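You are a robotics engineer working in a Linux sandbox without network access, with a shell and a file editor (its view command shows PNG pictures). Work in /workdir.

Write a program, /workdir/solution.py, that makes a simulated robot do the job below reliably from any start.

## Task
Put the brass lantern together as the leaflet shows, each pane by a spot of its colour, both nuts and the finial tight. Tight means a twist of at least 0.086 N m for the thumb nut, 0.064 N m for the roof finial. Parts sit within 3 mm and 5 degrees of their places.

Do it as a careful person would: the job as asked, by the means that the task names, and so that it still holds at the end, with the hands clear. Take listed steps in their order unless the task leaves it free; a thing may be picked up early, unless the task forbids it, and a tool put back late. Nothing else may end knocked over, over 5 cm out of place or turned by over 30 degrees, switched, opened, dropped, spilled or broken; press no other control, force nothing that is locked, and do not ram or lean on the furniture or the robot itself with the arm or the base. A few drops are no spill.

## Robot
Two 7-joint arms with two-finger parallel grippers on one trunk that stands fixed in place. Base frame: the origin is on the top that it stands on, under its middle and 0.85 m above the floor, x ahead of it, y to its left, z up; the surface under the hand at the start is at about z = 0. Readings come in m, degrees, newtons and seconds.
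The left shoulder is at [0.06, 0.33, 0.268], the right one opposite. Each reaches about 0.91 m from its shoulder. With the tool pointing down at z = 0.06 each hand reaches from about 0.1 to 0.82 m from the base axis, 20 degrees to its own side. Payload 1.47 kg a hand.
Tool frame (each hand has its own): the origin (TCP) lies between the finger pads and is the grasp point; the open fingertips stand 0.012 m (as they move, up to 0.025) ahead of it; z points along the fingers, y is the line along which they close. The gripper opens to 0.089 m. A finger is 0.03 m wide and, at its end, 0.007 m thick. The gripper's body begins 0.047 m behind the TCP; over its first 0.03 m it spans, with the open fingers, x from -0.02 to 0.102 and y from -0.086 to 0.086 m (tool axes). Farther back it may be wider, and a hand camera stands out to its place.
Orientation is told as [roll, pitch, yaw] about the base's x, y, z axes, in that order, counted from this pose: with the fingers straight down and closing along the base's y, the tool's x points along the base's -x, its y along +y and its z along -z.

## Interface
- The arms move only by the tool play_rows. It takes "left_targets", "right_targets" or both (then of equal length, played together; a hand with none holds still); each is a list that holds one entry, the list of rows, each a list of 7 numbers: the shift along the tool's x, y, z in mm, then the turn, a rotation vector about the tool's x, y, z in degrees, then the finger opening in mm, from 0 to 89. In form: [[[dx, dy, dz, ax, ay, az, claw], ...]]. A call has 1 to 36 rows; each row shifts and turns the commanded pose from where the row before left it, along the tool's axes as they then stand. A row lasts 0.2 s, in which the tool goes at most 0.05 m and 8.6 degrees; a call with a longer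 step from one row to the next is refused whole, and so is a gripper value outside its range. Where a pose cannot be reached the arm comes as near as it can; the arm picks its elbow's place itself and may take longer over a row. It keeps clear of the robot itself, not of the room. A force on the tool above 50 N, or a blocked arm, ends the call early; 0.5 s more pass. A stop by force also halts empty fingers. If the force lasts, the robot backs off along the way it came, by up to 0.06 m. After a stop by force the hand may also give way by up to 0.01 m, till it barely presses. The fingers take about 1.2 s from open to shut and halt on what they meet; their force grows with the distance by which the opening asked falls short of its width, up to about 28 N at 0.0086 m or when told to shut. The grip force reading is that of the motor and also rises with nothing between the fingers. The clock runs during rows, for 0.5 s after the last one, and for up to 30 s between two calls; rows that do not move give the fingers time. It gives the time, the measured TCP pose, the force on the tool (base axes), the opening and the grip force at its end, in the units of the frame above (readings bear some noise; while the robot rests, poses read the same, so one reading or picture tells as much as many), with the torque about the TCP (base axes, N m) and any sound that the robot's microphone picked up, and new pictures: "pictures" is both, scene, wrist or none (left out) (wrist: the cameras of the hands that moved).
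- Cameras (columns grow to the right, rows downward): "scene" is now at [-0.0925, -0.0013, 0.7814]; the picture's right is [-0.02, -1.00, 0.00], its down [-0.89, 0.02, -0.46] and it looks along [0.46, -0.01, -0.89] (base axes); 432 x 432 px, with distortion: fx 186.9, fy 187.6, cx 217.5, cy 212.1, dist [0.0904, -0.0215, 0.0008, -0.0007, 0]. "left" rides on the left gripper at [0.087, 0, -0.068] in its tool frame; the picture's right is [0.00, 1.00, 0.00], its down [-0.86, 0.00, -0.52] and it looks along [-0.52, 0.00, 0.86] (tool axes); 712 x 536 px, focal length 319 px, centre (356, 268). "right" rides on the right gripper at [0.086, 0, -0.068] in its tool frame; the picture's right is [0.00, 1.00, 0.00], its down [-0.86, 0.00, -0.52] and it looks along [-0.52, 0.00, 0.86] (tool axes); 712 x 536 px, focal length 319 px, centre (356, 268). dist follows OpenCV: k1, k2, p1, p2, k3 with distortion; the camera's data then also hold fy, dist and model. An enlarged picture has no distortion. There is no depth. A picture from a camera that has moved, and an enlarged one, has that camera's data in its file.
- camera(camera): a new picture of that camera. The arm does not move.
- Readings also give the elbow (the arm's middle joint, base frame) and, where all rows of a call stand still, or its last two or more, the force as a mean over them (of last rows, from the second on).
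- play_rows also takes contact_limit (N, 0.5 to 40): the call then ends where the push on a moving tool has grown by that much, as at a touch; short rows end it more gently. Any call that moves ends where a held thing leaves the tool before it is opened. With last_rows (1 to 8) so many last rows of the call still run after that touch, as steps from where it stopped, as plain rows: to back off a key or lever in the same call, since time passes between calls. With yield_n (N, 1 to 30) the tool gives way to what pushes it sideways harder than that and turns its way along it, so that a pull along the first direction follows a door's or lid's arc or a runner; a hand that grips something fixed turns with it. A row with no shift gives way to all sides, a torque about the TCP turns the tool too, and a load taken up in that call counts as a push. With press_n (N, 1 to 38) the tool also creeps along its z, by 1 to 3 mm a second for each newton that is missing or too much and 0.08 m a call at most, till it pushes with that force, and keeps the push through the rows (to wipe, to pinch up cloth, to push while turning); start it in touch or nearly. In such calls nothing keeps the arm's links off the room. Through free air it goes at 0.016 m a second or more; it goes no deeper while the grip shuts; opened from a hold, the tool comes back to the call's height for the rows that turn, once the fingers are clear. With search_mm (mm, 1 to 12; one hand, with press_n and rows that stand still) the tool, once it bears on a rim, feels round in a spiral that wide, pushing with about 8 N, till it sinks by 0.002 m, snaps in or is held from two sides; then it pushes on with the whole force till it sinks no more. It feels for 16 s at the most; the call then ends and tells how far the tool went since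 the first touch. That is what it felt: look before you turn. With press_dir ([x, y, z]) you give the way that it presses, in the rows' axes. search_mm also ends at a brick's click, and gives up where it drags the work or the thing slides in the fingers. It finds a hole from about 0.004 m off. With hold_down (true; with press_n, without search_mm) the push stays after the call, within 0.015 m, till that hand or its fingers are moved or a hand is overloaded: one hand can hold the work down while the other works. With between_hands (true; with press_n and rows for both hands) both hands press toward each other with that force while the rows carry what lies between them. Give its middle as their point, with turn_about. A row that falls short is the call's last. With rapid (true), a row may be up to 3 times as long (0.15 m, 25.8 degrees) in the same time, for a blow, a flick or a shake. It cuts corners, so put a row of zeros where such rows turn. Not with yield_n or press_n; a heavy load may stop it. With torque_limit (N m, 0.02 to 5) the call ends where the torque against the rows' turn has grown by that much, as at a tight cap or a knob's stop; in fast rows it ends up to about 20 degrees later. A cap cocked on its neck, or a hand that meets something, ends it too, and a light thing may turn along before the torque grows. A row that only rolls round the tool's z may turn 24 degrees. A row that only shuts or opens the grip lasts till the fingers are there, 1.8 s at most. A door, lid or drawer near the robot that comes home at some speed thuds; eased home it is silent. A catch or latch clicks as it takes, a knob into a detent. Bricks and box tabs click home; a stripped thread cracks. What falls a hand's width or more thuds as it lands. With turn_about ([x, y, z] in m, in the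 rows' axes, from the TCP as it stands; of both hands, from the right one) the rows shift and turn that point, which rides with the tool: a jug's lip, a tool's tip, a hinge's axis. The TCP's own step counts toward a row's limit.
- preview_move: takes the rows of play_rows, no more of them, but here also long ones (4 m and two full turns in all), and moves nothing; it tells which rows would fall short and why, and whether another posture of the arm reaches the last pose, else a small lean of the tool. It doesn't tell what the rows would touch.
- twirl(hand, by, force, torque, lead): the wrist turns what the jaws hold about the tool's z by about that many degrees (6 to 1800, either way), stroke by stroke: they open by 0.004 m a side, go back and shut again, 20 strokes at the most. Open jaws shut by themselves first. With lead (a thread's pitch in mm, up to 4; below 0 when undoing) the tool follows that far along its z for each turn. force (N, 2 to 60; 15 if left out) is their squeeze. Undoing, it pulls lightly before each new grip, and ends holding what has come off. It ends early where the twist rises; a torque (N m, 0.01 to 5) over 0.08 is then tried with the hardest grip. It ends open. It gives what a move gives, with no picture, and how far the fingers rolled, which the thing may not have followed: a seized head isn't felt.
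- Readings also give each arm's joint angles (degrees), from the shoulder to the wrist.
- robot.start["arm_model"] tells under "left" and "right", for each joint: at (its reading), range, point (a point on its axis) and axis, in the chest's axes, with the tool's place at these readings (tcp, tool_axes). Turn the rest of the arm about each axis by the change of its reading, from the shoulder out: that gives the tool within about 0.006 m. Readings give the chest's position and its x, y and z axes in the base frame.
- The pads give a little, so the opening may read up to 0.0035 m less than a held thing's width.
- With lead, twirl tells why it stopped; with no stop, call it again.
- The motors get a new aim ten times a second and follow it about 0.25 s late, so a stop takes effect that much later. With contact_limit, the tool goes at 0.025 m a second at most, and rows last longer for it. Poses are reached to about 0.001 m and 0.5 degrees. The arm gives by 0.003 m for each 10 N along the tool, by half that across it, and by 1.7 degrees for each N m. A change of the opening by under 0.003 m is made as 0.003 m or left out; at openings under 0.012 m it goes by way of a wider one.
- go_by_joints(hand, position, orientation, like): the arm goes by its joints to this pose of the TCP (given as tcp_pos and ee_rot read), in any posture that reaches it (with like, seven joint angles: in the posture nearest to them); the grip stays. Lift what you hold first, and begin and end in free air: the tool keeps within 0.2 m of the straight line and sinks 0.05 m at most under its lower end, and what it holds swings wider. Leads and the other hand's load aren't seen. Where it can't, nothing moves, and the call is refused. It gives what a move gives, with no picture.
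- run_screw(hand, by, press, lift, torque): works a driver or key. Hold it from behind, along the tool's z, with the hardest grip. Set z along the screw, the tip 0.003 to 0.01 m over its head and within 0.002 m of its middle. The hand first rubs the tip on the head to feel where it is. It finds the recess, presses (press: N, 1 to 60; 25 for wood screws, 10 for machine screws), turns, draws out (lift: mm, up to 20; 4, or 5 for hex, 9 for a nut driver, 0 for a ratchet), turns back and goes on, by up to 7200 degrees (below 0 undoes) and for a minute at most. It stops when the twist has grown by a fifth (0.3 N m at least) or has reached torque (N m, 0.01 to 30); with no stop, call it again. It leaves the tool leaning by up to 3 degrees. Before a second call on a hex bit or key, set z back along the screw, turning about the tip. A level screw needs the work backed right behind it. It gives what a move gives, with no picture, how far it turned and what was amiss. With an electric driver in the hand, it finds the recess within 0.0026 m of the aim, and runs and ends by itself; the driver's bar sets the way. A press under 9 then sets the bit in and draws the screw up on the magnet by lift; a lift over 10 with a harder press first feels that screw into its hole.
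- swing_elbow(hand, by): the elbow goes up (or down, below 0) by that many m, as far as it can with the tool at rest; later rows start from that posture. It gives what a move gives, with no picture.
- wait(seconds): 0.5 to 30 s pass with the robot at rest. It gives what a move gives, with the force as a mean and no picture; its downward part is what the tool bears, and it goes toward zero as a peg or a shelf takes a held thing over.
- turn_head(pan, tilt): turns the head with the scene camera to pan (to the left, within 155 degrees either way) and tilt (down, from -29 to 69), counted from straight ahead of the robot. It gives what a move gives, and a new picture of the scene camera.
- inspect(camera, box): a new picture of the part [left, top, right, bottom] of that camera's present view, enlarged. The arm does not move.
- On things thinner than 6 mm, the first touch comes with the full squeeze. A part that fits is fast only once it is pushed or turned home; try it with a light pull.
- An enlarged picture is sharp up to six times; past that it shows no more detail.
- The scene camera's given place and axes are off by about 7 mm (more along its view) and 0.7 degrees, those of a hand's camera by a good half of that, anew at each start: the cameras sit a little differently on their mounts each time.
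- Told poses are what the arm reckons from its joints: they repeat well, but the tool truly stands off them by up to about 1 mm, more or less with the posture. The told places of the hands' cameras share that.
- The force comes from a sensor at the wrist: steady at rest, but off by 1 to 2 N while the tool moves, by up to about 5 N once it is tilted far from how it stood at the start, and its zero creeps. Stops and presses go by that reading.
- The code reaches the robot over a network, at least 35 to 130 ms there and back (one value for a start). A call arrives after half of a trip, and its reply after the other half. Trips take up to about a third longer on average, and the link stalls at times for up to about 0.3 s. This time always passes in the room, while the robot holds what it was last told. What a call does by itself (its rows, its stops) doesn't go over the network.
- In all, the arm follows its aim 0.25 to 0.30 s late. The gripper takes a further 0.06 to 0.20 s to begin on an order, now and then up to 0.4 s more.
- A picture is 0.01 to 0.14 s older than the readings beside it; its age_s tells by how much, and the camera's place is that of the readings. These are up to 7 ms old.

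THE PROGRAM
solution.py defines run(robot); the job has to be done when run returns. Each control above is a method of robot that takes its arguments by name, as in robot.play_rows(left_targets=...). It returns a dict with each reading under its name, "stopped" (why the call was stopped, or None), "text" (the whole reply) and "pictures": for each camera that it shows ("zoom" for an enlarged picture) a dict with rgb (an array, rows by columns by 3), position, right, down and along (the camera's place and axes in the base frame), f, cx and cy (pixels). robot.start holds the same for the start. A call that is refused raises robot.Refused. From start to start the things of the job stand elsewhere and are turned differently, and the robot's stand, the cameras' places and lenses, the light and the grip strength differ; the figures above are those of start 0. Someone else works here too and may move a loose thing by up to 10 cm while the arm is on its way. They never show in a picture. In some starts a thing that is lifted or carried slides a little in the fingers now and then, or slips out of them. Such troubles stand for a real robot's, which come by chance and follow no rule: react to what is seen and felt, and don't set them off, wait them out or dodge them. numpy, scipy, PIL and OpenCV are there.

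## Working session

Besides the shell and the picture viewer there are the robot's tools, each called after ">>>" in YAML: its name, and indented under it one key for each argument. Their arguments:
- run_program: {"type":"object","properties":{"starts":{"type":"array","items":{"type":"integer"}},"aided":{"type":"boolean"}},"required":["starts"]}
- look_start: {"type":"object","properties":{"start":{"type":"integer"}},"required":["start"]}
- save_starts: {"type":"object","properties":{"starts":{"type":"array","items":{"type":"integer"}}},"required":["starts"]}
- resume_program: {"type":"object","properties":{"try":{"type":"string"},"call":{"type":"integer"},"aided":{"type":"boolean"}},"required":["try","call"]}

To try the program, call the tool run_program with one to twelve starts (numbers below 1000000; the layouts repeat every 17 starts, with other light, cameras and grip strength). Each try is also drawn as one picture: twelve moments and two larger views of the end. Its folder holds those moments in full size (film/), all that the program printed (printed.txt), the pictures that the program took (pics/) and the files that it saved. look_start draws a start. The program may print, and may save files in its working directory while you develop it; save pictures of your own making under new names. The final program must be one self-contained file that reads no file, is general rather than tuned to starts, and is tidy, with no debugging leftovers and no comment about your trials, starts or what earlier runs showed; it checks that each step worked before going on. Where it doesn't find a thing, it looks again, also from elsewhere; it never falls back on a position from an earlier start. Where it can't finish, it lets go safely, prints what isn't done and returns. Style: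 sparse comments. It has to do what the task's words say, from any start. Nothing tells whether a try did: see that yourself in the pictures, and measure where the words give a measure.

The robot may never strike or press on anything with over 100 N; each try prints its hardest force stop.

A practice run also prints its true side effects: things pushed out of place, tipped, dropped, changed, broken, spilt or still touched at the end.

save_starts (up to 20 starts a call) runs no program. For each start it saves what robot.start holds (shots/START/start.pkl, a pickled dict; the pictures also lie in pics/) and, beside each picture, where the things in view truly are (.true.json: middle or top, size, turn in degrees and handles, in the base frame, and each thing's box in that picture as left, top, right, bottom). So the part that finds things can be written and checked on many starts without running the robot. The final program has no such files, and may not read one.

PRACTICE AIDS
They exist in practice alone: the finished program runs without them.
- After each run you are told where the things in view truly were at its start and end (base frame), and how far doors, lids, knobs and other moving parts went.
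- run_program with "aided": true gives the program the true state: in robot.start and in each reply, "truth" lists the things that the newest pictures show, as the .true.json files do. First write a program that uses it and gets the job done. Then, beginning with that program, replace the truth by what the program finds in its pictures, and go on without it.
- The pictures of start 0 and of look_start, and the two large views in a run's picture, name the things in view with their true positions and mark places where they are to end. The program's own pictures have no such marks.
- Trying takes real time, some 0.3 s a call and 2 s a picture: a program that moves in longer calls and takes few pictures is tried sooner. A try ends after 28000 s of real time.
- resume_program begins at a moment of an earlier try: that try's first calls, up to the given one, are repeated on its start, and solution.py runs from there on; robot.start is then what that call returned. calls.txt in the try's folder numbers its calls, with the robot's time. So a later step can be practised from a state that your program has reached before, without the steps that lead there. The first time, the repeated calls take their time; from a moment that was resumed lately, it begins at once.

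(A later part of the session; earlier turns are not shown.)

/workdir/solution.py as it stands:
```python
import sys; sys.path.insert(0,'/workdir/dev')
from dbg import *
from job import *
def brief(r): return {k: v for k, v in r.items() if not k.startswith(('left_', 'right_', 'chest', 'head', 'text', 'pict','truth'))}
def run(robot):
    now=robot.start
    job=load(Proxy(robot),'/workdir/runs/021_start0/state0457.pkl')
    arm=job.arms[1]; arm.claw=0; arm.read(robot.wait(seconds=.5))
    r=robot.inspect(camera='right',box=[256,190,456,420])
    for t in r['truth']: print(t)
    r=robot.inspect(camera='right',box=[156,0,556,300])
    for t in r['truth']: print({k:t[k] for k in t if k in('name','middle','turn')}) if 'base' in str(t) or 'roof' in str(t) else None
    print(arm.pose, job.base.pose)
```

```bash
cd /workdir/dev; cat plan.py dbg.py res.sh
```

```text
from arm import *

# ---------------------------------------------------------------- planning

STANDOFF, LIFT = .045, .02
RELEASE = 7 * MM
FAR_LIMIT = .125


class Grasp:
    """A tool pose in a part's frame; `slope` is the angle by which a grasp from the side leans to the part's top."""

    def __init__(self, pose, width, cost=0., slope=None, slack=7 * MM):
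        self.pose, self.width, self.cost, self.slope, self.opening = pose, width, cost, slope, width + 2 * slack


@functools.cache
def top_grasps(kind):
    if kind is CROWN:
        places = [side(k) @ shift(PANE_CIRCLE) @ spin(a) for k in range(6) for a in (90, -90)]
    elif kind is BASE:
        places = [corner(k) @ spin(a) for k in (0, 3) for a in (90, -90)]
    else:
        places = [spin(a) for a in range(0, 360, 180 if kind in PANES.values() else 15)]
    back = shift(z=-fingertip(kind.width - 2 * MM))
    return [Grasp(P @ shift(z=kind.tip + PAD * np.sin(np.radians(abs(tilt)))) @ frame(turn([0, 1, 0], tilt) @ DOWN) @ back,
                  kind.width, cost + abs(tilt) / 10, slack=slack * MM)
            for P in places for tilt in (0, 10, -10, 16, -16, 25, -25) if abs(tilt) <= kind.tilt
            for slack, cost in ((7, 0), (3.5, 2))]


def side_grasps(kind, pose, board):
    """Grasps across a part that lies at this pose with its x axis up, each as deep as the ground allows."""
    grasps, reach = [], fingertip(kind.width)
    line = np.outer(np.arange(*kind.band, MM), UP)
    for slope, roll, (slack, extra) in itertools.product((-30, -15, 0, 10, 15, 20, 30, 35), (0, -12, 12, -24, 24),
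                                                         ((6, 0), (3.5, 2))):
        R = turn(UP, roll) @ turn([0, 1, 0], -90 - slope)
        pads = np.vstack([hand_shape(round(kind.width / MM + 2 * gap), 2).points for gap in (0, slack)])
        lean, options = turn([0, 1, 0], -lean_for(kind, slope)) @ turn(UP, -roll), []
        for along in np.arange(-.01, kind.height + .02, MM):
            T = frame(R, (0, 0, along)) @ shift(z=-reach)
            corners = apply(pose @ T, pads)
            T = T @ shift(z=min(((corners[:, 2] - board.level(corners, MM)).min() - 1.5 * MM) / -(pose @ T)[2, 2], .012))
            x, _, z = apply(inv(T), line).T
            touched = line[(np.abs(x) < PAD - MM) & (z < reach - 1.5 * MM), 2]
            if len(touched) > 5:
                stands = (apply(T, pads) @ lean[2]).min() > (kind.shape.points @ lean[2]).min() + 2.5 * MM
                stands = stands and slope + kind.lean > 30
                options.append((not stands, abs(touched.mean() - kind.band.mean()) / .01 + 8 / len(touched), along, T))
        if options:
            lies, cost, _, T = min(options)
            grasps += [Grasp(T @ spin(flip), kind.width, cost + extra + abs(roll) / 10, None if flip or lies else slope,
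                             slack * MM) for flip in (0, 180)]
    return grasps


def lean_for(kind, slope):
    """Tilt at which a part held from the side is set down, so that the hand stays clear of the ground."""
    return np.clip(35 - slope, 0, kind.lean)


def clearance(T, width, points):
    """Least gap between the points and the hand on its way along its z axis to T."""
    p = apply(inv(T), points)
    p = p[(np.abs(p[:, :2]) < .19).all(1) & (p[:, 2] < .1)]
    p[:, 1] = np.abs(p[:, 1])
    low, high = hand_blocks(width).transpose(1, 0, 2)
    low[:, 2], high[0, 2] = -1, high[0, 2] - 4 * MM
    p, low, high = (a.astype(np.float32).T for a in (p, low, high))
    return np.maximum(low[..., None] - p[:, None], p[:, None] - high[..., None]).max(0).min(initial=1)


def raised(T, by):
    """The hand drawn up by that much: back along its fingers, unless they lie flat."""
    way = -T[:3, 2] if T[2, 2] < -.72 else UP
    return shift(*way * max(by, 0) / way[2]) @ T


def resting_pose(arm):
    return frame(tool_axes(100 * arm.side), arm.shoulder + [.28, .27 * arm.side, .09])


class Planner:
    """Finds an arm, a grasp and a goal for one part, clear of the obstacle points."""

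    def __init__(self, arms, board, obstacles, shunned, hang=0.):
        self.arms, self.board, self.obstacles, self.shunned = arms, board, obstacles, shunned
        self.height = obstacles[:, 2].max() + .05 + hang
        self.tree = cKDTree(obstacles)
        self.pole = cKDTree(np.linspace([-.04, 0, 0], [-.08, 0, .8], 20))
        self.trunk = np.vstack([self.pole.data, *(np.linspace(arm.shoulder * [1, 1, 0], arm.shoulder, 8) for arm in arms)])
        self.idle = {arm: cKDTree(np.linspace(other.shoulder - [0, 0, .04], other.shoulder + [0, 0, .3], 12))
                     for arm, other in (arms, arms[::-1])}
        self.known = {}

    def beyond(self, points):
        """How far points reach over the board's far edge, behind which the counter is crowded."""
        return apply(inv(self.board.pose), points)[:, 0].max() - self.board.half[0]

    def hand_cost(self, T, width, opening):
        key = (T[:3] + 1e-6).round(4).tobytes(), opening
            corners = np.vstack([apply(T, hand_shape(round(w / MM)).points) for w in (width, opening)])
            cost, over = np.inf, self.beyond(corners)
            if (corners[:, 2] - self.board.level(corners, 0)).min() > .5 * MM and over < FAR_LIMIT:
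                close = self.obstacles[self.tree.query_ball_point(apply(T, [.02, 0, -.06]), .17)]
                gap = min(clearance(T, opening, close), clearance(T, opening, self.trunk) - .07)
                if gap > 1.5 * MM:
                    cost = 4 * max(1 - gap / .015, 0) ** 2 + max(over + .01, 0) / .012
            self.known[key] = cost

    def arm_cost(self, arm, T):
        key = (T[:3] + 1e-6).round(4).tobytes(), arm
            self.known[key] = np.inf
            low = arm.solve(T)
            high = None if low is None else arm.solve(raised(T, self.height - T[2, 3]), low)
            if high is not None and abs(high[6] - low[6]) < 1:
                links = np.vstack([arm.links(q) for q in (low, high)])
                gap = min(links[:, 2].min() - BOARD_TOP - .05, self.tree.query(links[3:])[0].min() - .05,
                          FAR_LIMIT - .05 - self.beyond(links), self.idle[arm].query(links)[0].min() - .185,
                          self.pole.query(links)[0].min() - .12)
                if gap > 0:
                    reach = np.linalg.norm((T[:3, 3] - arm.shoulder)[:2])
                    self.known[key] = (3 * max(1 - gap / .03, 0) + ((reach - .38) / .2) ** 2 + abs(low[4]) / 2
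                                       + 3 * max(abs(low[6]) - 2.5, 0) + 8 * max(low[3] - 2.85, 0)
                                       + 3 * max(.6 - high[3], 0))
        return self.known[key] + sum(5 for other, P in self.shunned if other is arm and near(P, T, .02, 12))

    def goal(self, arm, grasp, goals, limit=np.inf):
        """Cost and index of the cheapest of the (cost, pose of the part) goals."""
        choice = None
        for index, (cost, pose) in enumerate(goals):
            T = pose @ grasp.pose
            if cost < limit:
                cost += self.hand_cost(T, grasp.width, grasp.width + RELEASE)
            if cost < limit:
                cost += self.arm_cost(arm, T)
            if cost < limit:
                limit, choice = cost, index
        return limit, choice

    def pick(self, kind, pose, grasps, goals, busy):
        """The cheapest (arm, grasp) for which one of goals(grasp) can be reached, or None."""
        cloud = apply(pose, kind.shape.cloud)
        picks = []
        for grasp in grasps:
            T = pose @ grasp.pose
            cost = grasp.cost + self.hand_cost(T, grasp.width, grasp.opening)
            way = (raised(T, 1) - T)[:3, 3]
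            if cost < np.inf and min(self.tree.query(cloud[::4] + [0, 0, LIFT] + way * up, distance_upper_bound=.01)[0].min()
                                     for up in np.arange(.01, .13, .015)) > 4 * MM:
                picks += [(cost + self.arm_cost(arm, T) + .5 * (arm is not busy), arm, grasp) for arm in self.arms]
        least, choice = np.inf, None
        for cost, arm, grasp in sorted(picks, key=lambda p: p[0]):
            if cost + 1.5 >= least:
                break
            rest, index = self.goal(arm, grasp, goals(grasp), least - cost)
            if index is not None:
                least, choice = cost + rest, (arm, grasp)
        return choice

    def room(self, pose, kind):
        """Cost of taking a part that lies at this pose from the side of its top."""
        T = pose @ shift(.03, 0, kind.height) @ frame(turn([0, 1, 0], -125))
        return self.hand_cost(T, kind.width, kind.width + .012) + min(self.arm_cost(arm, T) for arm in self.arms)

    def spots(self, origin, room, count=14):
        """Free places on the board as (cost, point), the roomy and near ones first."""
        x, y = (np.arange(.03 - half, half - .029, .01) for half in self.board.half)
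        points = apply(self.board.pose, [(a, b, BOARD_TOP) for a in x for b in y])
        free = cKDTree(self.obstacles[self.obstacles[:, 2] > BOARD_TOP + MM, :2]).query(points[:, :2])[0]
        cost = np.linalg.norm(points - origin, axis=1) / .3 + 3 * np.maximum(1 - (free - room) / .04, 0)
        cost += np.where(free > room, 0, np.inf) + np.maximum(.05 - self.board.inside(points), 0) / .02
        found = []
        while len(found) < count and cost.min() < np.inf:
            found.append((cost.min(), points[cost.argmin()]))
            cost[np.linalg.norm(points - found[-1][1], axis=1) < .03] = np.inf
        return found
"""dev harness: logging, overlays, state saving for resume"""
import os; os.environ['OMP_NUM_THREADS']='1'
import sys,time,pickle,builtins,traceback
import numpy as np, cv2
cv2.setNumThreads(1)
np.set_printoptions(precision=4,suppress=True,linewidth=200)
ST=dict(n=0,calls=0,t=0)
def fmt(a):
    if isinstance(a,(float,np.floating)): return '%.4g'%a
    if isinstance(a,np.ndarray): return '['+' '.join('%.4f'%x if np.abs(a).max()<1 and len(a)<4 else '%.1f'%x for x in a.ravel())+']'
    if isinstance(a,list): return '['+' '.join(fmt(x) for x in a)+']'
    return str(a)
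def pack(v): return dict(rgb=cv2.imencode('.png',v.rgb)[1],told=v.told,pose=v.pose,f=v.f,centre=v.centre,white=v.white,hand=v.hand)
def log(*a,show=None,views=None):
    tag=''
    if a==('SAVE',): return save(JOB[0])
    if views: return pickle.dump(dict(views=[pack(v) for v in views]),open('views%04d.pkl'%ST['calls'],'wb'))
    if show:
        from vis import apply
        view,shape,T=show; im=(255*(view.rgb/255.)**.8).astype(np.uint8); p,_=view.outline(shape,T,500)
        for x,y in view.project(apply(T,p)): cv2.circle(im,(int(round(x)),int(round(y))),0 if len(p)>300 else 1,(0,255,255),-1)
        pickle.dump(dict(views=[pack(view)],T=T,what=a[:2],before=ST.get('before')),open('o%03d.pkl'%(ST['n']+1),'wb'))
        ST['n']+=1; tag='#%d'%ST['n']; cv2.imwrite('o%03d.jpg'%ST['n'],im[...,::-1],[1,88])
    print('%d/%.0f'%(ST['calls'],ST['t']),*map(fmt,a),tag,flush=True)
builtins.log=log
class Proxy:
    def __init__(s,r): s._r=r; s.start=r.start; s.Refused=r.Refused
    def __getattr__(s,n):
        f=getattr(s._r,n)
        def g(**k):
            ST['calls']+=1; r=f(**k); ST['t']=r.get('t',ST['t'])
            if r.get('stopped') and n!='twirl' and 'changed by as much as was asked' not in r['stopped']: log('  stop',n,r['stopped'][:150].replace('the force on the tool changed by as much as was asked; the commanded pose now lies on the row','TOUCH|').split('|')[0])
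            for key in r:
                if 'sound' in key or 'heard' in key: log('  sound',r[key])
            return r
        return g
import job as J
_view=J.Arm.view
def view(self,box):
    v=_view(self,box); v.white=self.white; v.hand=(round(self.width*1000),self.pose); return v
J.Arm.view=view
def load_views(f):
    out=[]
    D=pickle.load(open(f,'rb'))
    for d in D['views'] if isinstance(D,dict) else D:
        if d['rgb'].ndim<3: d['rgb']=cv2.imdecode(d['rgb'],1)
        T=d['told']; v=J.View(dict(rgb=d['rgb'],right=T[:3,0],down=T[:3,1],along=T[:3,2],position=T[:3,3],f=d['f'],cx=d['centre'][0]+.5,cy=d['centre'][1]+.5),blockers=[(J.hand_shape(d['hand'][0],6),d['hand'][1])])
        v.pose=d['pose']; v.masks=J.paints(v,d["white"]); v.white=d["white"]; v.hand=d["hand"]; out.append(v)
    return out
_zoom=J.Arm.zoom
def zoom(self,*a):
    ST['before']=[(p.kind.name,p.pose,p.seat) for p in JOB[0].parts]; return _zoom(self,*a)
J.Arm.zoom=zoom
JOB=[None]; _init=J.Job.__init__
def init(self,r): _init(self,r); JOB[0]=self
J.Job.__init__=init
KINDS=[J.BASE,J.ROOF,J.CROWN,*J.SMALL]
def save(job):
    d=dict(ST=dict(ST),start=job.arms[0].robot.start,job={k:v for k,v in job.__dict__.items() if k not in('arms','parts','base','busy','shunned','load')},busy=job.arms.index(job.busy) if job.busy else None,
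      parts=[{k:v for k,v in p.__dict__.items() if k!='kind'} for p in job.parts],arms=[{k:v for k,v in a.__dict__.items() if k!='robot'} for a in job.arms])
    pickle.dump(d,open('state%04d.pkl'%ST['calls'],'wb')); print('S%d'%ST['calls'],end=' ')
def load(robot,f):
    d=pickle.load(open(f,'rb')); ST.update(d['ST']); now=robot.start; robot.start=d['start']; job=J.Job(robot); job.__dict__.update(d['job'])
    for p,x in zip(job.parts,d['parts']): p.__dict__.update(x)
    for a,x in zip(job.arms,d['arms']): a.__dict__.update(x)
    job.busy=None if d['busy'] is None else job.arms[d['busy']]
    return job
#!/bin/bash
# res.sh TRY CALL [python line]: writes a solution.py that resumes from a saved state
cat > /workdir/solution.py <<EOT
import sys; sys.path.insert(0,'/workdir/dev')
from dbg import *
def run(robot):
    job=load(Proxy(robot),'/workdir/runs/$1/state%04d.pkl'%$2)
    try:
        ${3:-pass}
        job.assemble()
    except Exception: print(traceback.format_exc()[-500:])
EOT
```

```bash
cd /workdir/dev; cat job.py
```

```text
from plan import *

# ---------------------------------------------------------------- the job

OVERVIEW = [136, 0, 576, 331]
LOOKOUTS = [[(.36, .32, 12, 20), (.29, .08, 180, 10)], [(.29, .3, 180, 10), (.36, .1, 0, 20)]]
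STEPS = [[CUP], [CANDLE], [COLUMN], [CROWN], PANES.values(), [ROOF], [NUT], [FINIAL]]
TOUCH = 4.
PATIENCE = 3


class Part:
    def __init__(self, kind):
        self.kind, self.pose, self.seat = kind, None, None

    @property
    def cloud(self):
        return apply(self.pose, self.kind.shape.cloud)


class Load:
    """A part in a hand."""

    def __init__(self, arm, part, grasp):
        self.arm, self.part, self.grasp, self.origin, self.held = arm, part, grasp, part.pose, inv(grasp.pose)

    def hand_at(self, pose):
        return pose @ inv(self.held)


def canonical(kind, T):
    """The same placement, with a reversible part's top up and a round part's x axis as high as can be."""
    if kind.reversible and T[2, 2] < 0:
        T = T @ shift(z=kind.height) @ frame(DOWN)
    return T if kind.symmetry else T @ spin(heading(T[2]))


class Job:
    def __init__(self, robot):
        self.arms = [Arm(robot, 'left'), Arm(robot, 'right')]
        self.parts = [Part(kind) for kind in KIT]
        self.base = self.parts[0]
        self.base.seat = np.eye(4)
        self.board, self.busy, self.colours = None, None, None
        self.fixtures, self.shunned, self.surveys, self.load = np.zeros((0, 3)), [], 0, None

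    # ---- what is known

    def solids(self, *but):
        return [(p.kind.shape, p.pose) for p in self.parts if p.pose is not None and p not in but]

    def obstacles(self, *but):
        return np.vstack([self.fixtures, *(apply(T, shape.cloud) for shape, T in self.solids(*but))])

    def seated(self, *kinds):
        return [p for p in self.parts if p.seat is not None and (p.kind in kinds or not kinds)]

    def move_lantern(self, part, pose):
        for p in self.seated():
            p.pose = pose @ inv(part.seat) @ p.seat

    # ---- moving about

    def travel(self, arm, T, load=np.zeros((0, 3))):
        """Take the hand, and the load points that ride with it, over everything to T."""
        self.employ(arm)
        body = np.vstack([hand_shape(round(arm.width / MM)).points, load])
        ceiling = self.obstacles()[:, 2].max(initial=.13)

        def above(P, margin):
            return raised(P, ceiling + margin - apply(P, body)[:, 2].min())

        def drawn_in(P):
            return shift(min(self.board.pose[0, 3] + self.board.half[0] - P[0, 3], 0)) @ P if self.board else P

        try:
            joints = arm.solve(T)
            for margin in (.025, .05, .08, .12):
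                start, end = above(arm.aim, margin), above(T, margin)
                first = arm.solve(drawn_in(start), arm.joints)
                last = None if joints is None else arm.solve(drawn_in(end), joints)
                if last is None:
                    raise Setback('out of reach')
                way = np.linspace(arm.joints if first is None else first, last, 12)
                if min(apply(arm.forward(q)[0], body)[:, 2].min() for q in way) > ceiling + .018:
                    break
            arm.line(start, drawn_in(start))
            legs = int(np.abs(way[-1] - way[0])[[0, 2, 3]].max() / 1.1) + 1
            for between in np.linspace(way[0], last, legs + 1)[1:-1]:
                arm.jump(arm.forward(between)[0], between)
            arm.jump(drawn_in(end), last)
            arm.line(end, above(T, .02))
            if not arm.line(T, pace=.005, touch=TOUCH):
                raise Setback('something is in the way')
        except Setback:
            self.shunned.append((arm, T))
            raise

    def employ(self, arm):
        """Get the other arm out of this one's way."""
        if self.busy not in (arm, None):
            self.rest(self.busy)
        self.busy = arm

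    def rest(self, arm):
        self.busy = None
        self.travel(arm, resting_pose(arm))
        self.busy = None

    # ---- looking

    def overview(self, places):
        views = []
        for arm in self.arms:
            for x, y, yaw, pitch in places:
                self.travel(arm, frame(tool_axes(yaw * arm.side, pitch), (x, y * arm.side, .335)))
                views.append(arm.view(OVERVIEW))
                views[-1].arm = arm
        return views

    def calibrate(self, arm):
        """Work out how the hand's camera sits, from views of the base all round."""
        base, views = self.base, []
        for yaw, height in ((20, .27), (110, .21), (200, .27), (290, .21)):
            R = tool_axes(arm.side * (yaw - 30))
            self.travel(arm, frame(R, np.r_[base.pose[:2, 3], height] - .03 * R[:, 0]))
            views.append(arm.zoom(base.cloud, 2 * MM))
        for reach in (10 * MM, 2 * MM):
            fits = [fit(BASE.shape, base.pose, [view], spread(6, 2), reach, self.solids(base)) for view in views]
            seen = [inv(view.pose) @ T for view, (T, _) in zip(views, fits)]

            def misfit(x):
                mount, pose = twist(x[:6]), base.pose @ twist(x[6:])
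                points = apply(pose, BASE.shape.cloud)
                return np.concatenate([x[:6] / spread(4, .5), [(self.board.level(points) - points[:, 2]).max() / (.2 * MM)],
                                       *(untwist(inv(pose) @ view.told @ mount @ T) / spread(.5, .15)
                                         for view, T in zip(views, seen))])
            result = least_squares(misfit, np.zeros(12), x_scale=MM)
            arm.mount, base.pose = twist(result.x[:6]), base.pose @ twist(result.x[6:])
            for view in views:
                view.pose = view.told @ arm.mount
        log('calib', arm.name, result.x[:6] / spread(1, 1), base.pose[:3, 3], [round(s, 2) for _, s in fits], np.abs(result.fun).max())
        if np.abs(result.fun).max() > 6 or min(share for _, share in fits) < .35:
            raise Setback('the base did not stay in place')

    def zone(self, margin):
        """The cells of the grid in which to look: on the board and round it, but for the robot's feet."""
        feet = [np.linalg.norm(GRID - arm.shoulder[:2], axis=2) > .075 for arm in self.arms]
        return np.all([*feet, self.board.inside(np.dstack([GRID, GRID[..., 0]])) > -margin], axis=0)

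    def still_there(self, kind, pose, views, others):
        T, share = refine(kind, [pose], views, others, self.board.level)
        match = agreement(kind, T, views, [evidence(view, kind.paint, others) for view in views])
        return share * match > .2 and apart(T @ shift(*kind.middle), pose @ shift(*kind.middle))[0] < 8 * MM

    def search(self, views):
        """Check everything against these views and look for what is not where it was."""
        log('views', views=views)
        solids = [placed(solid, part.seat) for part in self.seated() for solid in part.kind.shape.solids]
        yaw = heading(self.base.pose[:3, 0])
        lantern = Kind('lantern', solids, [[turn(UP, yaw + a) for a in range(-30, 31, 6)]], symmetry=180)
        for part in self.parts:
            if part.pose is not None and part.seat is None:
                if not self.still_there(part.kind, part.pose, views, self.solids(part)):
                    part.pose = None
        loose = self.solids(*self.seated())
        if not self.still_there(lantern, self.base.pose, views, loose):
            for _, T in find([lantern], views, self.board, loose, self.zone(.1)):
                self.move_lantern(self.base, T)
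                log('lantern moved', T[:3, 3], heading(T[:3, 0]) - yaw)
        lost = [part for part in self.parts if part.pose is None]
        for kind, T in find([part.kind for part in lost], views, self.board, self.solids(), self.zone(.18)):
            next(p for p in lost if p.kind is kind and p.pose is None).pose = canonical(kind, T)
        log('search', [(p.kind.name, None if p.pose is None else (apply(p.pose, p.kind.middle).round(3).tolist(), round(angle(p.pose[:3, 2], UP)), round(heading(p.pose[:3, 0])))) for p in lost if len(lost) < 9 or p.pose is None or p.pose[2, 2] < .995])

    def survey(self):
        self.surveys += 1
        self.search(self.overview(LOOKOUTS[self.surveys % len(LOOKOUTS)]))

    def get_ready(self):
        for arm in self.arms:
            self.rest(arm)
        views = self.overview(LOOKOUTS[0])
        self.board = Board(views)
        self.base.pose = find([BASE], [views[1], views[3]], self.board, [], self.zone(.05))[0][1]
        for arm in self.arms[::-1]:
            self.calibrate(arm)
        for view in views:
            view.pose = view.told @ view.arm.mount
        self.board = Board(views)
        self.search(views)
        self.colours = self.spot_colours(views)
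        self.fixtures = self.find_fixtures()
        log('board', self.board.pose[:2, 3], self.board.half, self.colours)

    def spot_colours(self, views):
        """The colour of the spot by each side of the base; facing sides share one."""
        votes = np.zeros((3, 3))
        for k, view in itertools.product(range(6), views):
            points = apply(self.base.pose @ side(k) @ shift(SPOT_CIRCLE), circle(4, 16)[0])
            x, y = view.project(points[view.shows(points)]).round().astype(int).T
            votes[k % 3] += [view.masks[colour][y, x].sum() for colour in COLOURS]
        order = max(itertools.permutations(range(3)), key=lambda order: votes[range(3), order].sum())
        return [COLOURS[i] for i in order] * 2

    def find_fixtures(self):
        """Points of the board's rim, of the racks under the panes and of the rails under the crown."""
        corners = self.board.half * [[1, 1], [1, -1], [-1, -1], [-1, 1], [1, 1]]
        rim = np.vstack([np.linspace(a, b, 150) for a, b in zip(corners, corners[1:])])
        points = [apply(self.board.pose, np.c_[rim, np.full(len(rim), BOARD_TOP - 2 * MM)])]
        for part in self.parts:
            if part.pose is not None and part.kind in PANES.values():
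                points.append(apply(part.pose, RACK.cloud))
            if part.pose is not None and part.kind is CROWN:
                points.append(apply(frame(self.board.pose[:3, :3], part.pose[:3, 3]), RAILS.cloud))
        return np.vstack(points)

    def sight(self, arm, part, views=()):
        """Measure a loose part anew from where the hand is; returns the view."""
        view, others = arm.zoom(part.cloud), self.solids(part)
        T, share = refine(part.kind, variants(part.kind, part.pose), [view, *views], others, self.board.level, 5)
        if racked(part.kind, T):
            T = pane_ends(part.kind, T, view, spread((8, .01, .01), .01), foot=False)
        match = agreement(part.kind, T, [view], [evidence(view, part.kind.paint, others)])
        log('sight', part.kind.name, apply(T, part.kind.middle), 'd', apply(T, part.kind.middle) - apply(part.pose, part.kind.middle), 'tilt', angle(T[:3, 2], UP), share, match, show=(view, part.kind.shape, T))
        if share * (1 + match) < .55:
            raise Setback(f'the {part.kind.name} is not where it was')
        part.pose = T
        return view

    def sight_lantern(self, arm, blockers=()):
        """Measure the lantern anew by its uppermost large part."""
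        anchor = [p for kind in (BASE, CROWN, ROOF) for p in self.seated(kind)][-1]
        view = arm.zoom(anchor.cloud, 2 * MM)
        T, share = fit(anchor.kind.shape, anchor.pose, [view], spread((4, 4, 1), (.2, .2, 2)), 5 * MM,
                       [*self.solids(anchor), *blockers])
        log('lantern', anchor.kind.name, T[:3, 3], 'd', untwist(inv(anchor.pose) @ T) / spread(1, 1), share, show=(view, anchor.kind.shape, T))
        if share < .3:
            raise Setback('the lantern is not where it was')
        self.move_lantern(anchor, T)
        return view

    def sight_hold(self, load):
        """Measure how a part sits in the hand."""
        arm, kind = load.arm, load.part.kind
        T = arm.pose @ load.held
        view = arm.zoom(apply(T, kind.shape.cloud), 4 * MM)
        prior = spread((2, .7, 2), (3, 3, 2) if kind.large else (.7, 3, .5))
        if kind in PANES.values():
            T, prior = pane_ends(kind, T, view, spread((3, .01, 3), (.01, 3, .01))), spread((.01, 1, .01), (.4, .01, .4))
        T, share = fit(kind.shape, T, [view], prior, 3 * MM, pivot=inv(load.held) @ shift(z=.015))
        log('hold', kind.name, untwist(inv(arm.pose) @ T @ load.grasp.pose) / spread(1, 1), share, arm.width, arm.force, show=(view, kind.shape, T))
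        load.held = inv(arm.pose) @ T

    # ---- handling

    def pick(self, arm, part, grasp, views=()):
        self.employ(arm)
        arm.fingers(grasp.opening)
        planned = part.pose @ grasp.pose
        self.travel(arm, planned @ shift(z=-STANDOFF), apply(inv(grasp.pose), part.kind.shape.points))
        self.sight(arm, part, views)
        if not part.kind.symmetry:
            part.pose = part.pose @ spin(heading((inv(part.pose) @ planned)[:3, 1]) - heading(grasp.pose[:3, 1]))
        T = part.pose @ grasp.pose
        if not near(T, planned, .015, 15):
            raise Setback(f'the {part.kind.name} lies otherwise than it seemed')
        arm.line(T @ shift(z=5 * MM - STANDOFF), pace=.01)
        if not arm.line(T, pace=.004, touch=TOUCH) and not near(arm.pose, T, 3 * MM):
            self.shunned.append((arm, T))
            raise Setback(f'the hand met something above the {part.kind.name}')
        arm.fingers(SHUT)
        log('grip', part.kind.name, arm.width, untwist(inv(T) @ arm.pose) / spread(1, 1), arm.force)
        if not max(grasp.width - 5 * MM, .4 * MM) < arm.width < grasp.width + 2.5 * MM:
            self.let_go(arm, max(arm.width, grasp.width))
            raise Setback(f'the fingers missed the {part.kind.name}')
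        self.load = Load(arm, part, grasp)
        arm.holding, part.pose = grasp.width, None
        arm.line(shift(z=LIFT) @ arm.aim, pace=.008)
        return self.load

    def carry(self, load, goal):
        self.travel(load.arm, load.hand_at(goal), apply(load.held, load.part.kind.shape.points))

    def let_go(self, arm, width):
        self.load = None
        arm.fingers(width + RELEASE)
        arm.line(arm.aim @ shift(z=-STANDOFF), pace=.01)

    def lower(self, load, goal, entry):
        """Come down onto the goal from `entry` above it; returns by how much the part stopped short."""
        arm, T = load.arm, load.hand_at(goal)
        arm.line(shift(z=entry + 8 * MM) @ T, shift(z=entry + 4 * MM) @ T, pace=.006)
        free = arm.line(shift(z=-4 * MM) @ T, pace=.003, touch=TOUCH)
        log('lowered', free, untwist(inv(T) @ arm.pose) / spread(1, 1), arm.force)
        return arm.pose[2, 3] - T[2, 3]

    def set_down(self, load, goal):
        part = load.part
        self.carry(load, shift(z=.035) @ goal)
        self.sight_hold(load)
        if self.lower(load, goal, .016 if part.kind in PANES.values() else 4 * MM) > 5 * MM:
            raise Setback(f'there is no room for the {part.kind.name}')
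        self.let_go(load.arm, load.grasp.width)
        if .8 < goal[2, 2] < .985:
            goal = self.board.rest(part.kind, align(goal[:3, 2], UP) @ goal[:3, :3], goal[:2, 3])
        part.pose = canonical(part.kind, goal)

    def aim(self, load, seat, entry):
        """Bring a part over its seat and measure both."""
        arm, kind = load.arm, load.part.kind
        above = shift(z=entry + .015) @ self.base.pose @ seat
        if kind is ROOF:
            aside = shift(*load.hand_at(above)[:3, 0] * -.1) @ above
            self.carry(load, shift(z=.1) @ aside)
            self.sight_lantern(arm, [(ROOF.shape, arm.pose @ load.held)])
            arm.line(load.hand_at(aside), load.hand_at(above), pace=.015)
            self.sight_hold(load)
        else:
            self.carry(load, shift(*(above - self.base.pose)[:2, 3] * .5 * (kind in PANES.values())) @ above)
            self.sight_hold(load)
            arm.line(load.hand_at(above), pace=.01)
            self.sight_lantern(arm)

    def insert(self, load, seat, entry):
        arm, part = load.arm, load.part
        depth = entry * (part.kind in (NUT, FINIAL))
        for x, y in ((0, 0), (0, 0), (1, 0), (-1, 0), (0, 1), (0, -1)):
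            self.aim(load, seat, entry)
            if self.lower(load, self.base.pose @ seat @ shift(x * MM, y * MM, depth), entry - depth) < 3 * MM:
                break
            arm.line(load.hand_at(shift(z=entry + .015) @ self.base.pose @ seat), pace=.008)
        else:
            raise Setback(f'the {part.kind.name} does not go in')
        if depth:
            self.tighten(load, seat)
        self.let_go(arm, load.grasp.width)
        part.pose, part.seat = self.base.pose @ seat, seat

    def tighten(self, load, seat):
        arm = load.arm
        arm.holding = None
        for _ in range(6):
            reply = arm.call('twirl', hand=arm.name, by=1440, force=15, torque=.12, lead=PITCH)
            log('twirl', untwist(inv(load.hand_at(self.base.pose @ seat)) @ arm.pose)[:3] / MM, arm.width, {k: v for k, v in reply.items() if not k.startswith(('left_', 'right_', 'chest', 'head', 'text', 'pict'))})
            view = arm.zoom(apply(self.base.pose @ seat, load.part.kind.shape.cloud))
            log('look', load.part.kind.name, show=(view, load.part.kind.shape, self.base.pose @ seat))
            if reply['stopped']:
                break

    def recover(self):
        """Put back what the hand holds, get the hand clear and look at everything again."""
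        load = self.load
        if load and load.arm.holding:
            self.set_down(load, load.origin)
        self.load = None
        self.survey()

    def seats(self, kind):
        """The free seats for a kind in the base's frame, each with the height above it at which it is entered."""
        if kind is COLUMN:
            seats = [(corner(k) @ shift(z=FLOOR), (ROD_TOP if k % 3 == 0 else SHORT_ROD_TOP) - FLOOR) for k in range(6)]
        elif kind is NUT:
            seats = [(corner(k) @ shift(z=ROOF_SEAT + ROOF_PLATE), ROD_TOP - ROOF_SEAT - ROOF_PLATE) for k in (0, 3)]
        elif kind in PANES.values():
            seats = [(side(k) @ shift(PANE_CIRCLE, 0, FLOOR) @ spin(90), ROOF_SEAT - FLOOR)
                     for k in range(6) if self.colours[k] == kind.paint]
        else:
            z, top = {CUP: (FLOOR, FLOOR + 6 * MM), CANDLE: (FLOOR + 3.5 * MM, FLOOR + CUP.height),
                      CROWN: (CROWN_SEAT, ROD_TOP), ROOF: (ROOF_SEAT, ROD_TOP),
                      FINIAL: (ROOF_SEAT + NECK_TOP, ROOF_SEAT + STUD_TOP)}[kind]
            seats = [(shift(z=z), top - z)]
        return [(T, entry) for T, entry in seats if all(apart(T, p.seat)[0] > .01 for p in self.seated(kind))]

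    def examine(self, part):
        """Two close views from above of a part that does not stand upright."""
        middle = apply(part.pose, part.kind.middle)
        planner = Planner(self.arms, self.board, self.obstacles(), self.shunned)
        height = self.obstacles()[:, 2].max() + .05
        options = []
        for arm, yaw in itertools.product(self.arms, range(0, 360, 30)):
            for pitch, aside in ((0, 0.), (0, .05), (-15, .02)):
                R = tool_axes(yaw, pitch)
                T = frame(R, np.r_[middle[:2], height] + aside * unit(R[:, 0] * [1, 1, 0]))
                eye = (T @ arm.camera)[:3, 3]
                blocked = hidden(eye, part.cloud[::5], np.vstack([apply(P, s.triangles) for s, P in self.solids(part) if apart(P, part.pose)[0] < .2] + [np.zeros((0, 3, 3))])).mean()
                options.append((planner.hand_cost(T, arm.width, arm.width) + planner.arm_cost(arm, T) + 10 * blocked + 10 * aside + (arm is not self.busy), arm, T, eye))
        views, eyes = [], []
        for _ in range(2):
            _, arm, T, eye = min(options, key=lambda o: o[0] + sum(max(35 - angle(o[3] - middle, e - middle), 0) / 5 for e in eyes))
            self.travel(arm, T)
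            views.append(self.sight(arm, part, views))
            eyes.append(eye)
        part.pose = canonical(part.kind, part.pose)
        return views

    def advance(self, part):
        """Bring a part to its seat, or else into a better position for that."""
        kind = part.kind
        views = self.examine(part) if part.pose[2, 2] < .98 else []
        planner = Planner(self.arms, self.board, self.obstacles(part), self.shunned, kind.tip)
        seats = [(T @ spin(a), entry) for T, entry in self.seats(kind) for a in range(0, 360, kind.symmetry or 15)]
        goals = [(0, self.base.pose @ T) for T, _ in seats]
        choice = planner.pick(kind, part.pose, top_grasps(kind), lambda _: goals, self.busy) if part.pose[2, 2] > .7 else None
        if choice:
            arm, grasp = choice
            seat, entry = seats[planner.goal(arm, grasp, goals)[1]]
            log('plan seat', kind.name, arm.name, heading(-(part.pose @ grasp.pose)[:3, 0]), heading(-(self.base.pose @ seat @ grasp.pose)[:3, 0]), 'tilt', angle(grasp.pose[:3, 2], -UP))
            return self.insert(self.pick(arm, part, grasp, views), seat, entry)
        spots = planner.spots(part.pose[:3, 3], .035)
        grasps = side_grasps(kind, part.pose, self.board)

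        def standing(grasp):
            R = turn(grasp.pose[:3, 1], -lean_for(kind, grasp.slope))
            return [(cost, shift(*(point - [0, 0, (kind.shape.points @ R[2]).min()])) @ spin(a) @ frame(R))
                    for cost, point in spots for a in range(0, 360, 20)]

        lying = [(cost + planner.room(T, kind), T) for cost, point in spots for a in range(0, 360, 30)
                 for T in [self.board.rest(kind, turn(UP, a) @ turn([0, 1, 0], -90), point[:2])]]
        for usable, places in (([g for g in grasps if g.slope is not None], standing), (grasps, lambda _: lying)):
            choice = planner.pick(kind, part.pose, usable, places, self.busy)
            if choice:
                arm, grasp = choice
                goal = places(grasp)[planner.goal(arm, grasp, places(grasp))[1]][1]
                log('plan move', kind.name, arm.name, grasp.slope, (part.pose @ grasp.pose)[:3, 2], goal[:3, 3], goal[:3, 2], (goal @ grasp.pose)[:3, 2])
                return self.set_down(self.pick(arm, part, grasp, views), goal)
        raise Setback(f'no way to take the {kind.name}')

    def next_part(self):
        """The part to fit next: of those that the leaflet's step allows, the one farthest from the robot's feet."""
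        for step in STEPS:
            parts = [p for p in self.parts if p.kind in step and p.seat is None]
            if parts:
                return max(parts, key=lambda p: 0 if p.pose is None else
                           min(np.linalg.norm((p.pose[:3, 3] - arm.shoulder)[:2]) for arm in self.arms))

    def assemble(self):
        setbacks, shaken = 0, False
        while (part := self.next_part()) and setbacks < PATIENCE:
            try:
                if shaken:
                    self.recover()
                    shaken = False
                elif part.pose is None:
                    raise Setback(f'the {part.kind.name} is nowhere to be seen')
                else:
                    self.advance(part)
                log('SAVE')
            except Setback as trouble:
                print(f'setback: {trouble}')
                setbacks, shaken = setbacks + 1, True
```

```bash
cd /workdir; ls runs runs/021_start0 runs/022_start0 | head -120; cat runs/022_start0/printed.txt | tail -30; tail -12 runs/021_start0/printed.txt | cut -c1-400
```

```text
runs:
002_start1
003_start0
004_start0
005_start0
006_start0
006_start1
006_start2
006_start3
006_start4
006_start5
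006_start6
006_start7
006_start8
007_start10
007_start11
007_start12
007_start13
007_start14
007_start15
007_start16
007_start9
008_start0
008_start7
009_start0
010_start0
011_start0
012_start0
013_start1
013_start11
013_start13
013_start3
013_start6
013_start9
014_start0
015_start0
016_start0
017_start0
017_start6
018_start0
019_start0
020_start0
021_start0
022_start0

runs/021_start0:
calls.txt
film
film.png
o061.jpg
o061.pkl
o062.jpg
o062.pkl
o063.jpg
o063.pkl
o064.jpg
o064.pkl
o065.jpg
o065.pkl
o066.jpg
o066.pkl
o067.jpg
o067.pkl
o068.jpg
o068.pkl
o069.jpg
o069.pkl
o070.jpg
o070.pkl
o071.jpg
o071.pkl
o072.jpg
o072.pkl
o073.jpg
o073.pkl
o074.jpg
o074.pkl
o075.jpg
o075.pkl
o076.jpg
o076.pkl
o077.jpg
o077.pkl
o078.jpg
o078.pkl
o079.jpg
o079.pkl
o080.jpg
o080.pkl
o081.jpg
o081.pkl
o082.jpg
o082.pkl
o083.jpg
o083.pkl
pics
printed.txt
solution.py
state0389.pkl
state0407.pkl
state0431.pkl
state0457.pkl
state0480.pkl
state0516.pkl
views0389.pkl
views0516.pkl

runs/022_start0:
calls.txt
film
film.png
pics
printed.txt
solution.py
{'name': 'lantern base', 'centre': [0.292, 0.015, 0.075], 'size': [0.162, 0.14, 0.126], 'yaw': -90.0, 'tilt': 0, 'foot_top_z': [0.012, 0.138]}
{'name': 'candle cup', 'centre': [0.292, 0.014, 0.04], 'size': [0.034, 0.034, 0.024], 'yaw': -66.0, 'tilt': 0, 'foot_top_z': [0.028, 0.052]}
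{'name': 'short candle', 'centre': [0.292, 0.013, 0.057], 'size': [0.022, 0.022, 0.05], 'yaw': 40.0, 'tilt': 0, 'foot_top_z': [0.032, 0.082]}
{'name': 'lantern column', 'centre': [0.293, -0.051, 0.066], 'size': [0.015, 0.015, 0.075], 'yaw': -161.0, 'tilt': 0, 'foot_top_z': [0.028, 0.103]}
{'name': 'lantern column', 'centre': [0.292, 0.081, 0.066], 'size': [0.015, 0.015, 0.075], 'yaw': -135.0, 'tilt': 0, 'foot_top_z': [0.028, 0.103]}
{'name': 'lantern column', 'centre': [0.234, 0.048, 0.066], 'size': [0.015, 0.015, 0.075], 'yaw': -112.0, 'tilt': 0, 'foot_top_z': [0.028, 0.103]}
{'name': 'lantern column', 'centre': [0.349, 0.048, 0.066], 'size': [0.015, 0.015, 0.075], 'yaw': -175.0, 'tilt': 0, 'foot_top_z': [0.028, 0.103]}
{'name': 'lantern column', 'centre': [0.349, -0.018, 0.066], 'size': [0.015, 0.015, 0.075], 'yaw': 49.0, 'tilt': 0, 'foot_top_z': [0.028, 0.103]}
{'name': 'lantern column', 'centre': [0.235, -0.018, 0.066], 'size': [0.015, 0.015, 0.075], 'yaw': -26.0, 'tilt': 0, 'foot_top_z': [0.028, 0.103]}
{'name': 'slotted crown', 'centre': [0.292, 0.015, 0.107], 'size': [0.151, 0.135, 0.008], 'yaw': 90.0, 'tilt': 0, 'foot_top_z': [0.103, 0.111]}
{'name': 'red pane', 'centre': [0.35, 0.015, 0.075], 'size': [0.044, 0.004, 0.093], 'yaw': -90.0, 'tilt': 0, 'foot_top_z': [0.028, 0.121]}
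{'name': 'green pane', 'centre': [0.263, -0.036, 0.075], 'size': [0.044, 0.004, 0.093], 'yaw': -30.0, 'tilt': 0, 'foot_top_z': [0.028, 0.121]}
{'name': 'blue pane', 'centre': [0.264, 0.064, 0.075], 'size': [0.044, 0.004, 0.093], 'yaw': 30.0, 'tilt': 0, 'foot_top_z': [0.028, 0.121]}
{'name': 'red pane', 'centre': [0.234, 0.014, 0.075], 'size': [0.044, 0.004, 0.093], 'yaw': -90.0, 'tilt': 0, 'foot_top_z': [0.028, 0.121]}
{'name': 'green pane', 'centre': [0.321, 0.063, 0.075], 'size': [0.044, 0.004, 0.093], 'yaw': 150.0, 'tilt': 0, 'foot_top_z': [0.028, 0.121]}
{'name': 'blue pane', 'centre': [0.319, -0.035, 0.075], 'size': [0.044, 0.004, 0.093], 'yaw': -150.0, 'tilt': 0, 'foot_top_z': [0.028, 0.121]}
{'name': 'lantern base'}
[[-0.2706  0.9627 -0.0022  0.2915]
 [ 0.9627  0.2706  0.0012 -0.0511]
 [ 0.0017 -0.0017 -1.      0.1858]
 [ 0.      0.      0.      1.    ]] [[-0.011  -0.9999  0.0026  0.2908]
 [ 0.9999 -0.011   0.0008  0.0138]
 [-0.0007  0.0026  1.      0.0132]
 [ 0.      0.      0.      1.    ]]
485/909 plan move nut right 20 [-0.1314 0.2167 -0.9674] [0.3515 -0.2735 0.0146] [0.1294 -0.2241 0.9659] [0.4096 -0.7094 -0.5736] 
491/926 sight nut [0.2606 -0.3053 0.0226] d [-0.0001 0.0001 0.0001] tilt 89.04 0.4361 0.683 #79
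494/932 grip nut 0.0204 [0.1 0.4 0.3 0.1 0.0 -0.1] [0.1000 0.7000 0.7000] 
setback: out of reach
500/944 hold nut [2.7 0.8 -4.1 0.4 2.2 0.1] 0.2734 0.02 [0.2000 0.6000 -0.3000] #80
502/947 lowered False [-1.2 0.1 -2.4 -0.0 -0.1 0.3] [0.1000 0.6000 0.7000] 
516/977 search [] 
S516 518/980 sight nut [0.2578 -0.3010 0.0252] d [-0.0028 0.0043 0.0026] tilt 88.66 0.7903 0.981 #81
520/985 sight nut [0.2580 -0.3009 0.0245] d [0.0002 0.0000 -0.0007] tilt 85.32 0.5932 0.9227 #82
520/985 plan move nut right 20 [-0.1332 0.2281 -0.9645] [0.3215 -0.2935 0.0146] [0.0449 -0.2549 0.9659] [0.1422 -0.8067 -0.5736] 
526/1002 sight nut [0.2582 -0.3004 0.0222] d [0.0002 0.0005 -0.0023] tilt 88.48 0.3176 0.6678 #83
setback: the nut is not where it was
```

View /workdir/start0/pics/000_scene.png

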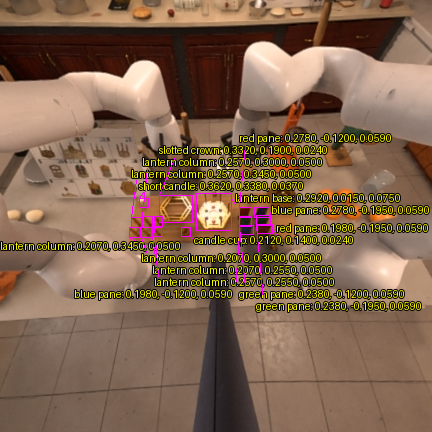

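```bash
cd /workdir; cat runs/021_start0/printed.txt | cut -c1-330 | sed -n 1,60p; cat dev/mont.py; python dev/mont.py 3 600 runs/021_start0/o07{0,1,2,3,4,5,6,7,8}.jpg
```

```text
369/660 plan seat roof right -92.26 -14.99 tilt 0.0001146 
377/676 sight roof [0.3825 -0.3172 0.0466] d [0.0023 0.0028 -0.0016] tilt 9.86 0.05305 0.2812 #61
setback: the roof is not where it was
389/700 search [('roof', ([0.434, -0.363, 0.045], 7, 11))] 
S389 389/700 plan seat roof right -94.65 -14.99 tilt 0.0001146 
394/711 sight roof [0.4327 -0.3655 0.0446] d [-0.0016 -0.0022 -0.0005] tilt 5.426 0.7196 0.9068 #62
397/716 grip roof 0.0218 [-0.6 0.0 -1.4 0.0 0.2 -0.2] [0.3000 0.3000 0.4000] 
401/721 lantern crown [0.2910 0.0139 0.1042] d [1.1 0.6 0.3 -0.0 -0.0 0.6] 0.6171 #63
403/725 hold roof [1.1 0.2 1.2 -0.1 -0.3 0.2] 0.5854 0.0218 [0.6 0.4 -1.3] #64
405/729 lowered False [0.5 0.2 1.0 -0.1 -0.3 0.1] [0.6000 0.2000 0.1000] 
S407 410/735 sight nut [0.3992 0.0084 0.0253] d [-0.0017 0.0024 0.0002] tilt 90.46 0.7674 0.9509 #65
412/741 sight nut [0.3995 0.0071 0.0224] d [0.0003 -0.0013 -0.0029] tilt 86.35 0.641 0.9203 #66
412/741 plan move nut right None [-0.1348 0.3881 -0.9117] [0.2550 -0.2922 0.0220] [0.5000 -0.8660 0.0000] [-0.3522 -0.2034 -0.9135] 
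418/762 sight nut [0.3999 0.0069 0.0219] d [0.0003 -0.0002 -0.0005] tilt 88.43 0.4865 0.9533 #67
421/768 grip nut 0.0207 [-0.2 -0.3 -0.2 0.0 0.1 0.1] [0.0000 0.4000 0.3000] 
427/783 hold nut [2.8 0.3 -2.1 -1.0 0.2 -0.6] 0.3613 0.0207 [0.3000 0.4000 0.1000] #68
429/787 lowered False [-0.2 -0.6 -2.0 -0.2 0.1 0.0] [0.3 0.4 1.9] 
S431 435/794 sight nut [0.3640 -0.1553 0.0246] d [-0.0015 -0.0006 -0.0034] tilt 88.23 0.6488 0.9427 #69
438/798 sight nut [0.3661 -0.1553 0.0208] d [0.0021 0.0000 -0.0038] tilt 86.4 0.4315 0.9511 #70
438/798 plan move nut right 10 [-0.1096 -0.0205 -0.9938] [0.3515 -0.2735 0.0157] [0.1873 -0.3244 0.9272] [0.4240 -0.7344 -0.5299] 
444/815 sight nut [0.3650 -0.1553 0.0223] d [-0.0011 0.0000 0.0015] tilt 88.35 0.377 0.9904 #71
447/821 grip nut 0.0204 [-0.1 0.4 -1.5 0.2 -0.2 -0.0] [0.3000 0.5000 0.7000] 
453/834 hold nut [1.7 1.0 -1.7 -0.8 1.4 -0.2] 0.3976 0.0204 [0.8000 0.8000 0.3000] #72
455/838 lowered False [1.9 -0.1 -1.8 -0.1 -0.1 0.2] [0.8 1.2 1.4] 
S457 457/840 plan seat nut right -30 -74.37 tilt 0.0001146 
463/858 sight nut [0.3512 -0.2713 0.0300] d [-0.0003 0.0022 0.0050] tilt 0.4453 0.4772 0.9188 #73
466/863 grip nut 0.0204 [0.2 -0.2 0.6 0.2 0.0 -0.0] [0.2000 0.2000 0.7000] 
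472/872 hold nut [-1.1 0.3 2.1 -0.1 -0.0 -0.1] 0.4252 0.0204 [0.4000 0.6000 -0.3000] #74
474/873 lantern roof [0.2898 0.0140 0.1117] d [0.1 1.3 -0.5 -0.1 -0.1 -0.2] 0.617 #75
476/876 lowered False [-0.1 0.3 -1.3 -0.1 0.0 -0.1] [0.0000 0.4000 0.9000] 
477/897 twirl [-0.7 0.4 -12.1] 0 {'stopped': 'the grip shut on nothing', 't': 897.1, 'fingers rolled': 250.0, 'strokes': 2} 
478/897 look nut #76
S480 483/904 sight nut [0.2602 -0.3060 0.0251] d [-0.0013 -0.0025 0.0031] tilt 88.46 0.7714 0.9809 #77
485/909 sight nut [0.2607 -0.3055 0.0225] d [0.0005 0.0005 -0.0026] tilt 84.68 0.5593 0.918 #78
485/909 plan move nut right 20 [-0.1314 0.2167 -0.9674] [0.3515 -0.2735 0.0146] [0.1294 -0.2241 0.9659] [0.4096 -0.7094 -0.5736] 
491/926 sight nut [0.2606 -0.3053 0.0226] d [-0.0001 0.0001 0.0001] tilt 89.04 0.4361 0.683 #79
494/932 grip nut 0.0204 [0.1 0.4 0.3 0.1 0.0 -0.1] [0.1000 0.7000 0.7000] 
setback: out of reach
500/944 hold nut [2.7 0.8 -4.1 0.4 2.2 0.1] 0.2734 0.02 [0.2000 0.6000 -0.3000] #80
502/947 lowered False [-1.2 0.1 -2.4 -0.0 -0.1 0.3] [0.1000 0.6000 0.7000] 
516/977 search [] 
S516 518/980 sight nut [0.2578 -0.3010 0.0252] d [-0.0028 0.0043 0.0026] tilt 88.66 0.7903 0.981 #81
520/985 sight nut [0.2580 -0.3009 0.0245] d [0.0002 0.0000 -0.0007] tilt 85.32 0.5932 0.9227 #82
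520/985 plan move nut right 20 [-0.1332 0.2281 -0.9645] [0.3215 -0.2935 0.0146] [0.0449 -0.2549 0.9659] [0.1422 -0.8067 -0.5736] 
526/1002 sight nut [0.2582 -0.3004 0.0222] d [0.0002 0.0005 -0.0023] tilt 88.48 0.3176 0.6678 #83
setback: the nut is not where it was
import sys, numpy as np
from PIL import Image, ImageDraw
def mont(files, out, cols=2, w=712):
    ims=[Image.open(f).convert('RGB') if isinstance(f,str) else Image.fromarray(f) for f in files]
    ims=[i.resize((w,int(i.height*w/i.width)),Image.LANCZOS) if i.width!=w else i for i in ims]
    h=max(i.height for i in ims); rows=(len(ims)+cols-1)//cols
    M=Image.new('RGB',(w*cols,h*rows))
    for k,i in enumerate(ims):
        M.paste(i,(k%cols*w,k//cols*h))
        if isinstance(files[k],str): ImageDraw.Draw(M).text((k%cols*w+3,k//cols*h+3),'/'.join(files[k].split('/')[-1:])[:-4],fill=(0,255,255))
    M.save(out)
if __name__=='__main__':
    mont(sys.argv[3:],'/workdir/pics/a.png',int(sys.argv[1]),int(sys.argv[2]))
```

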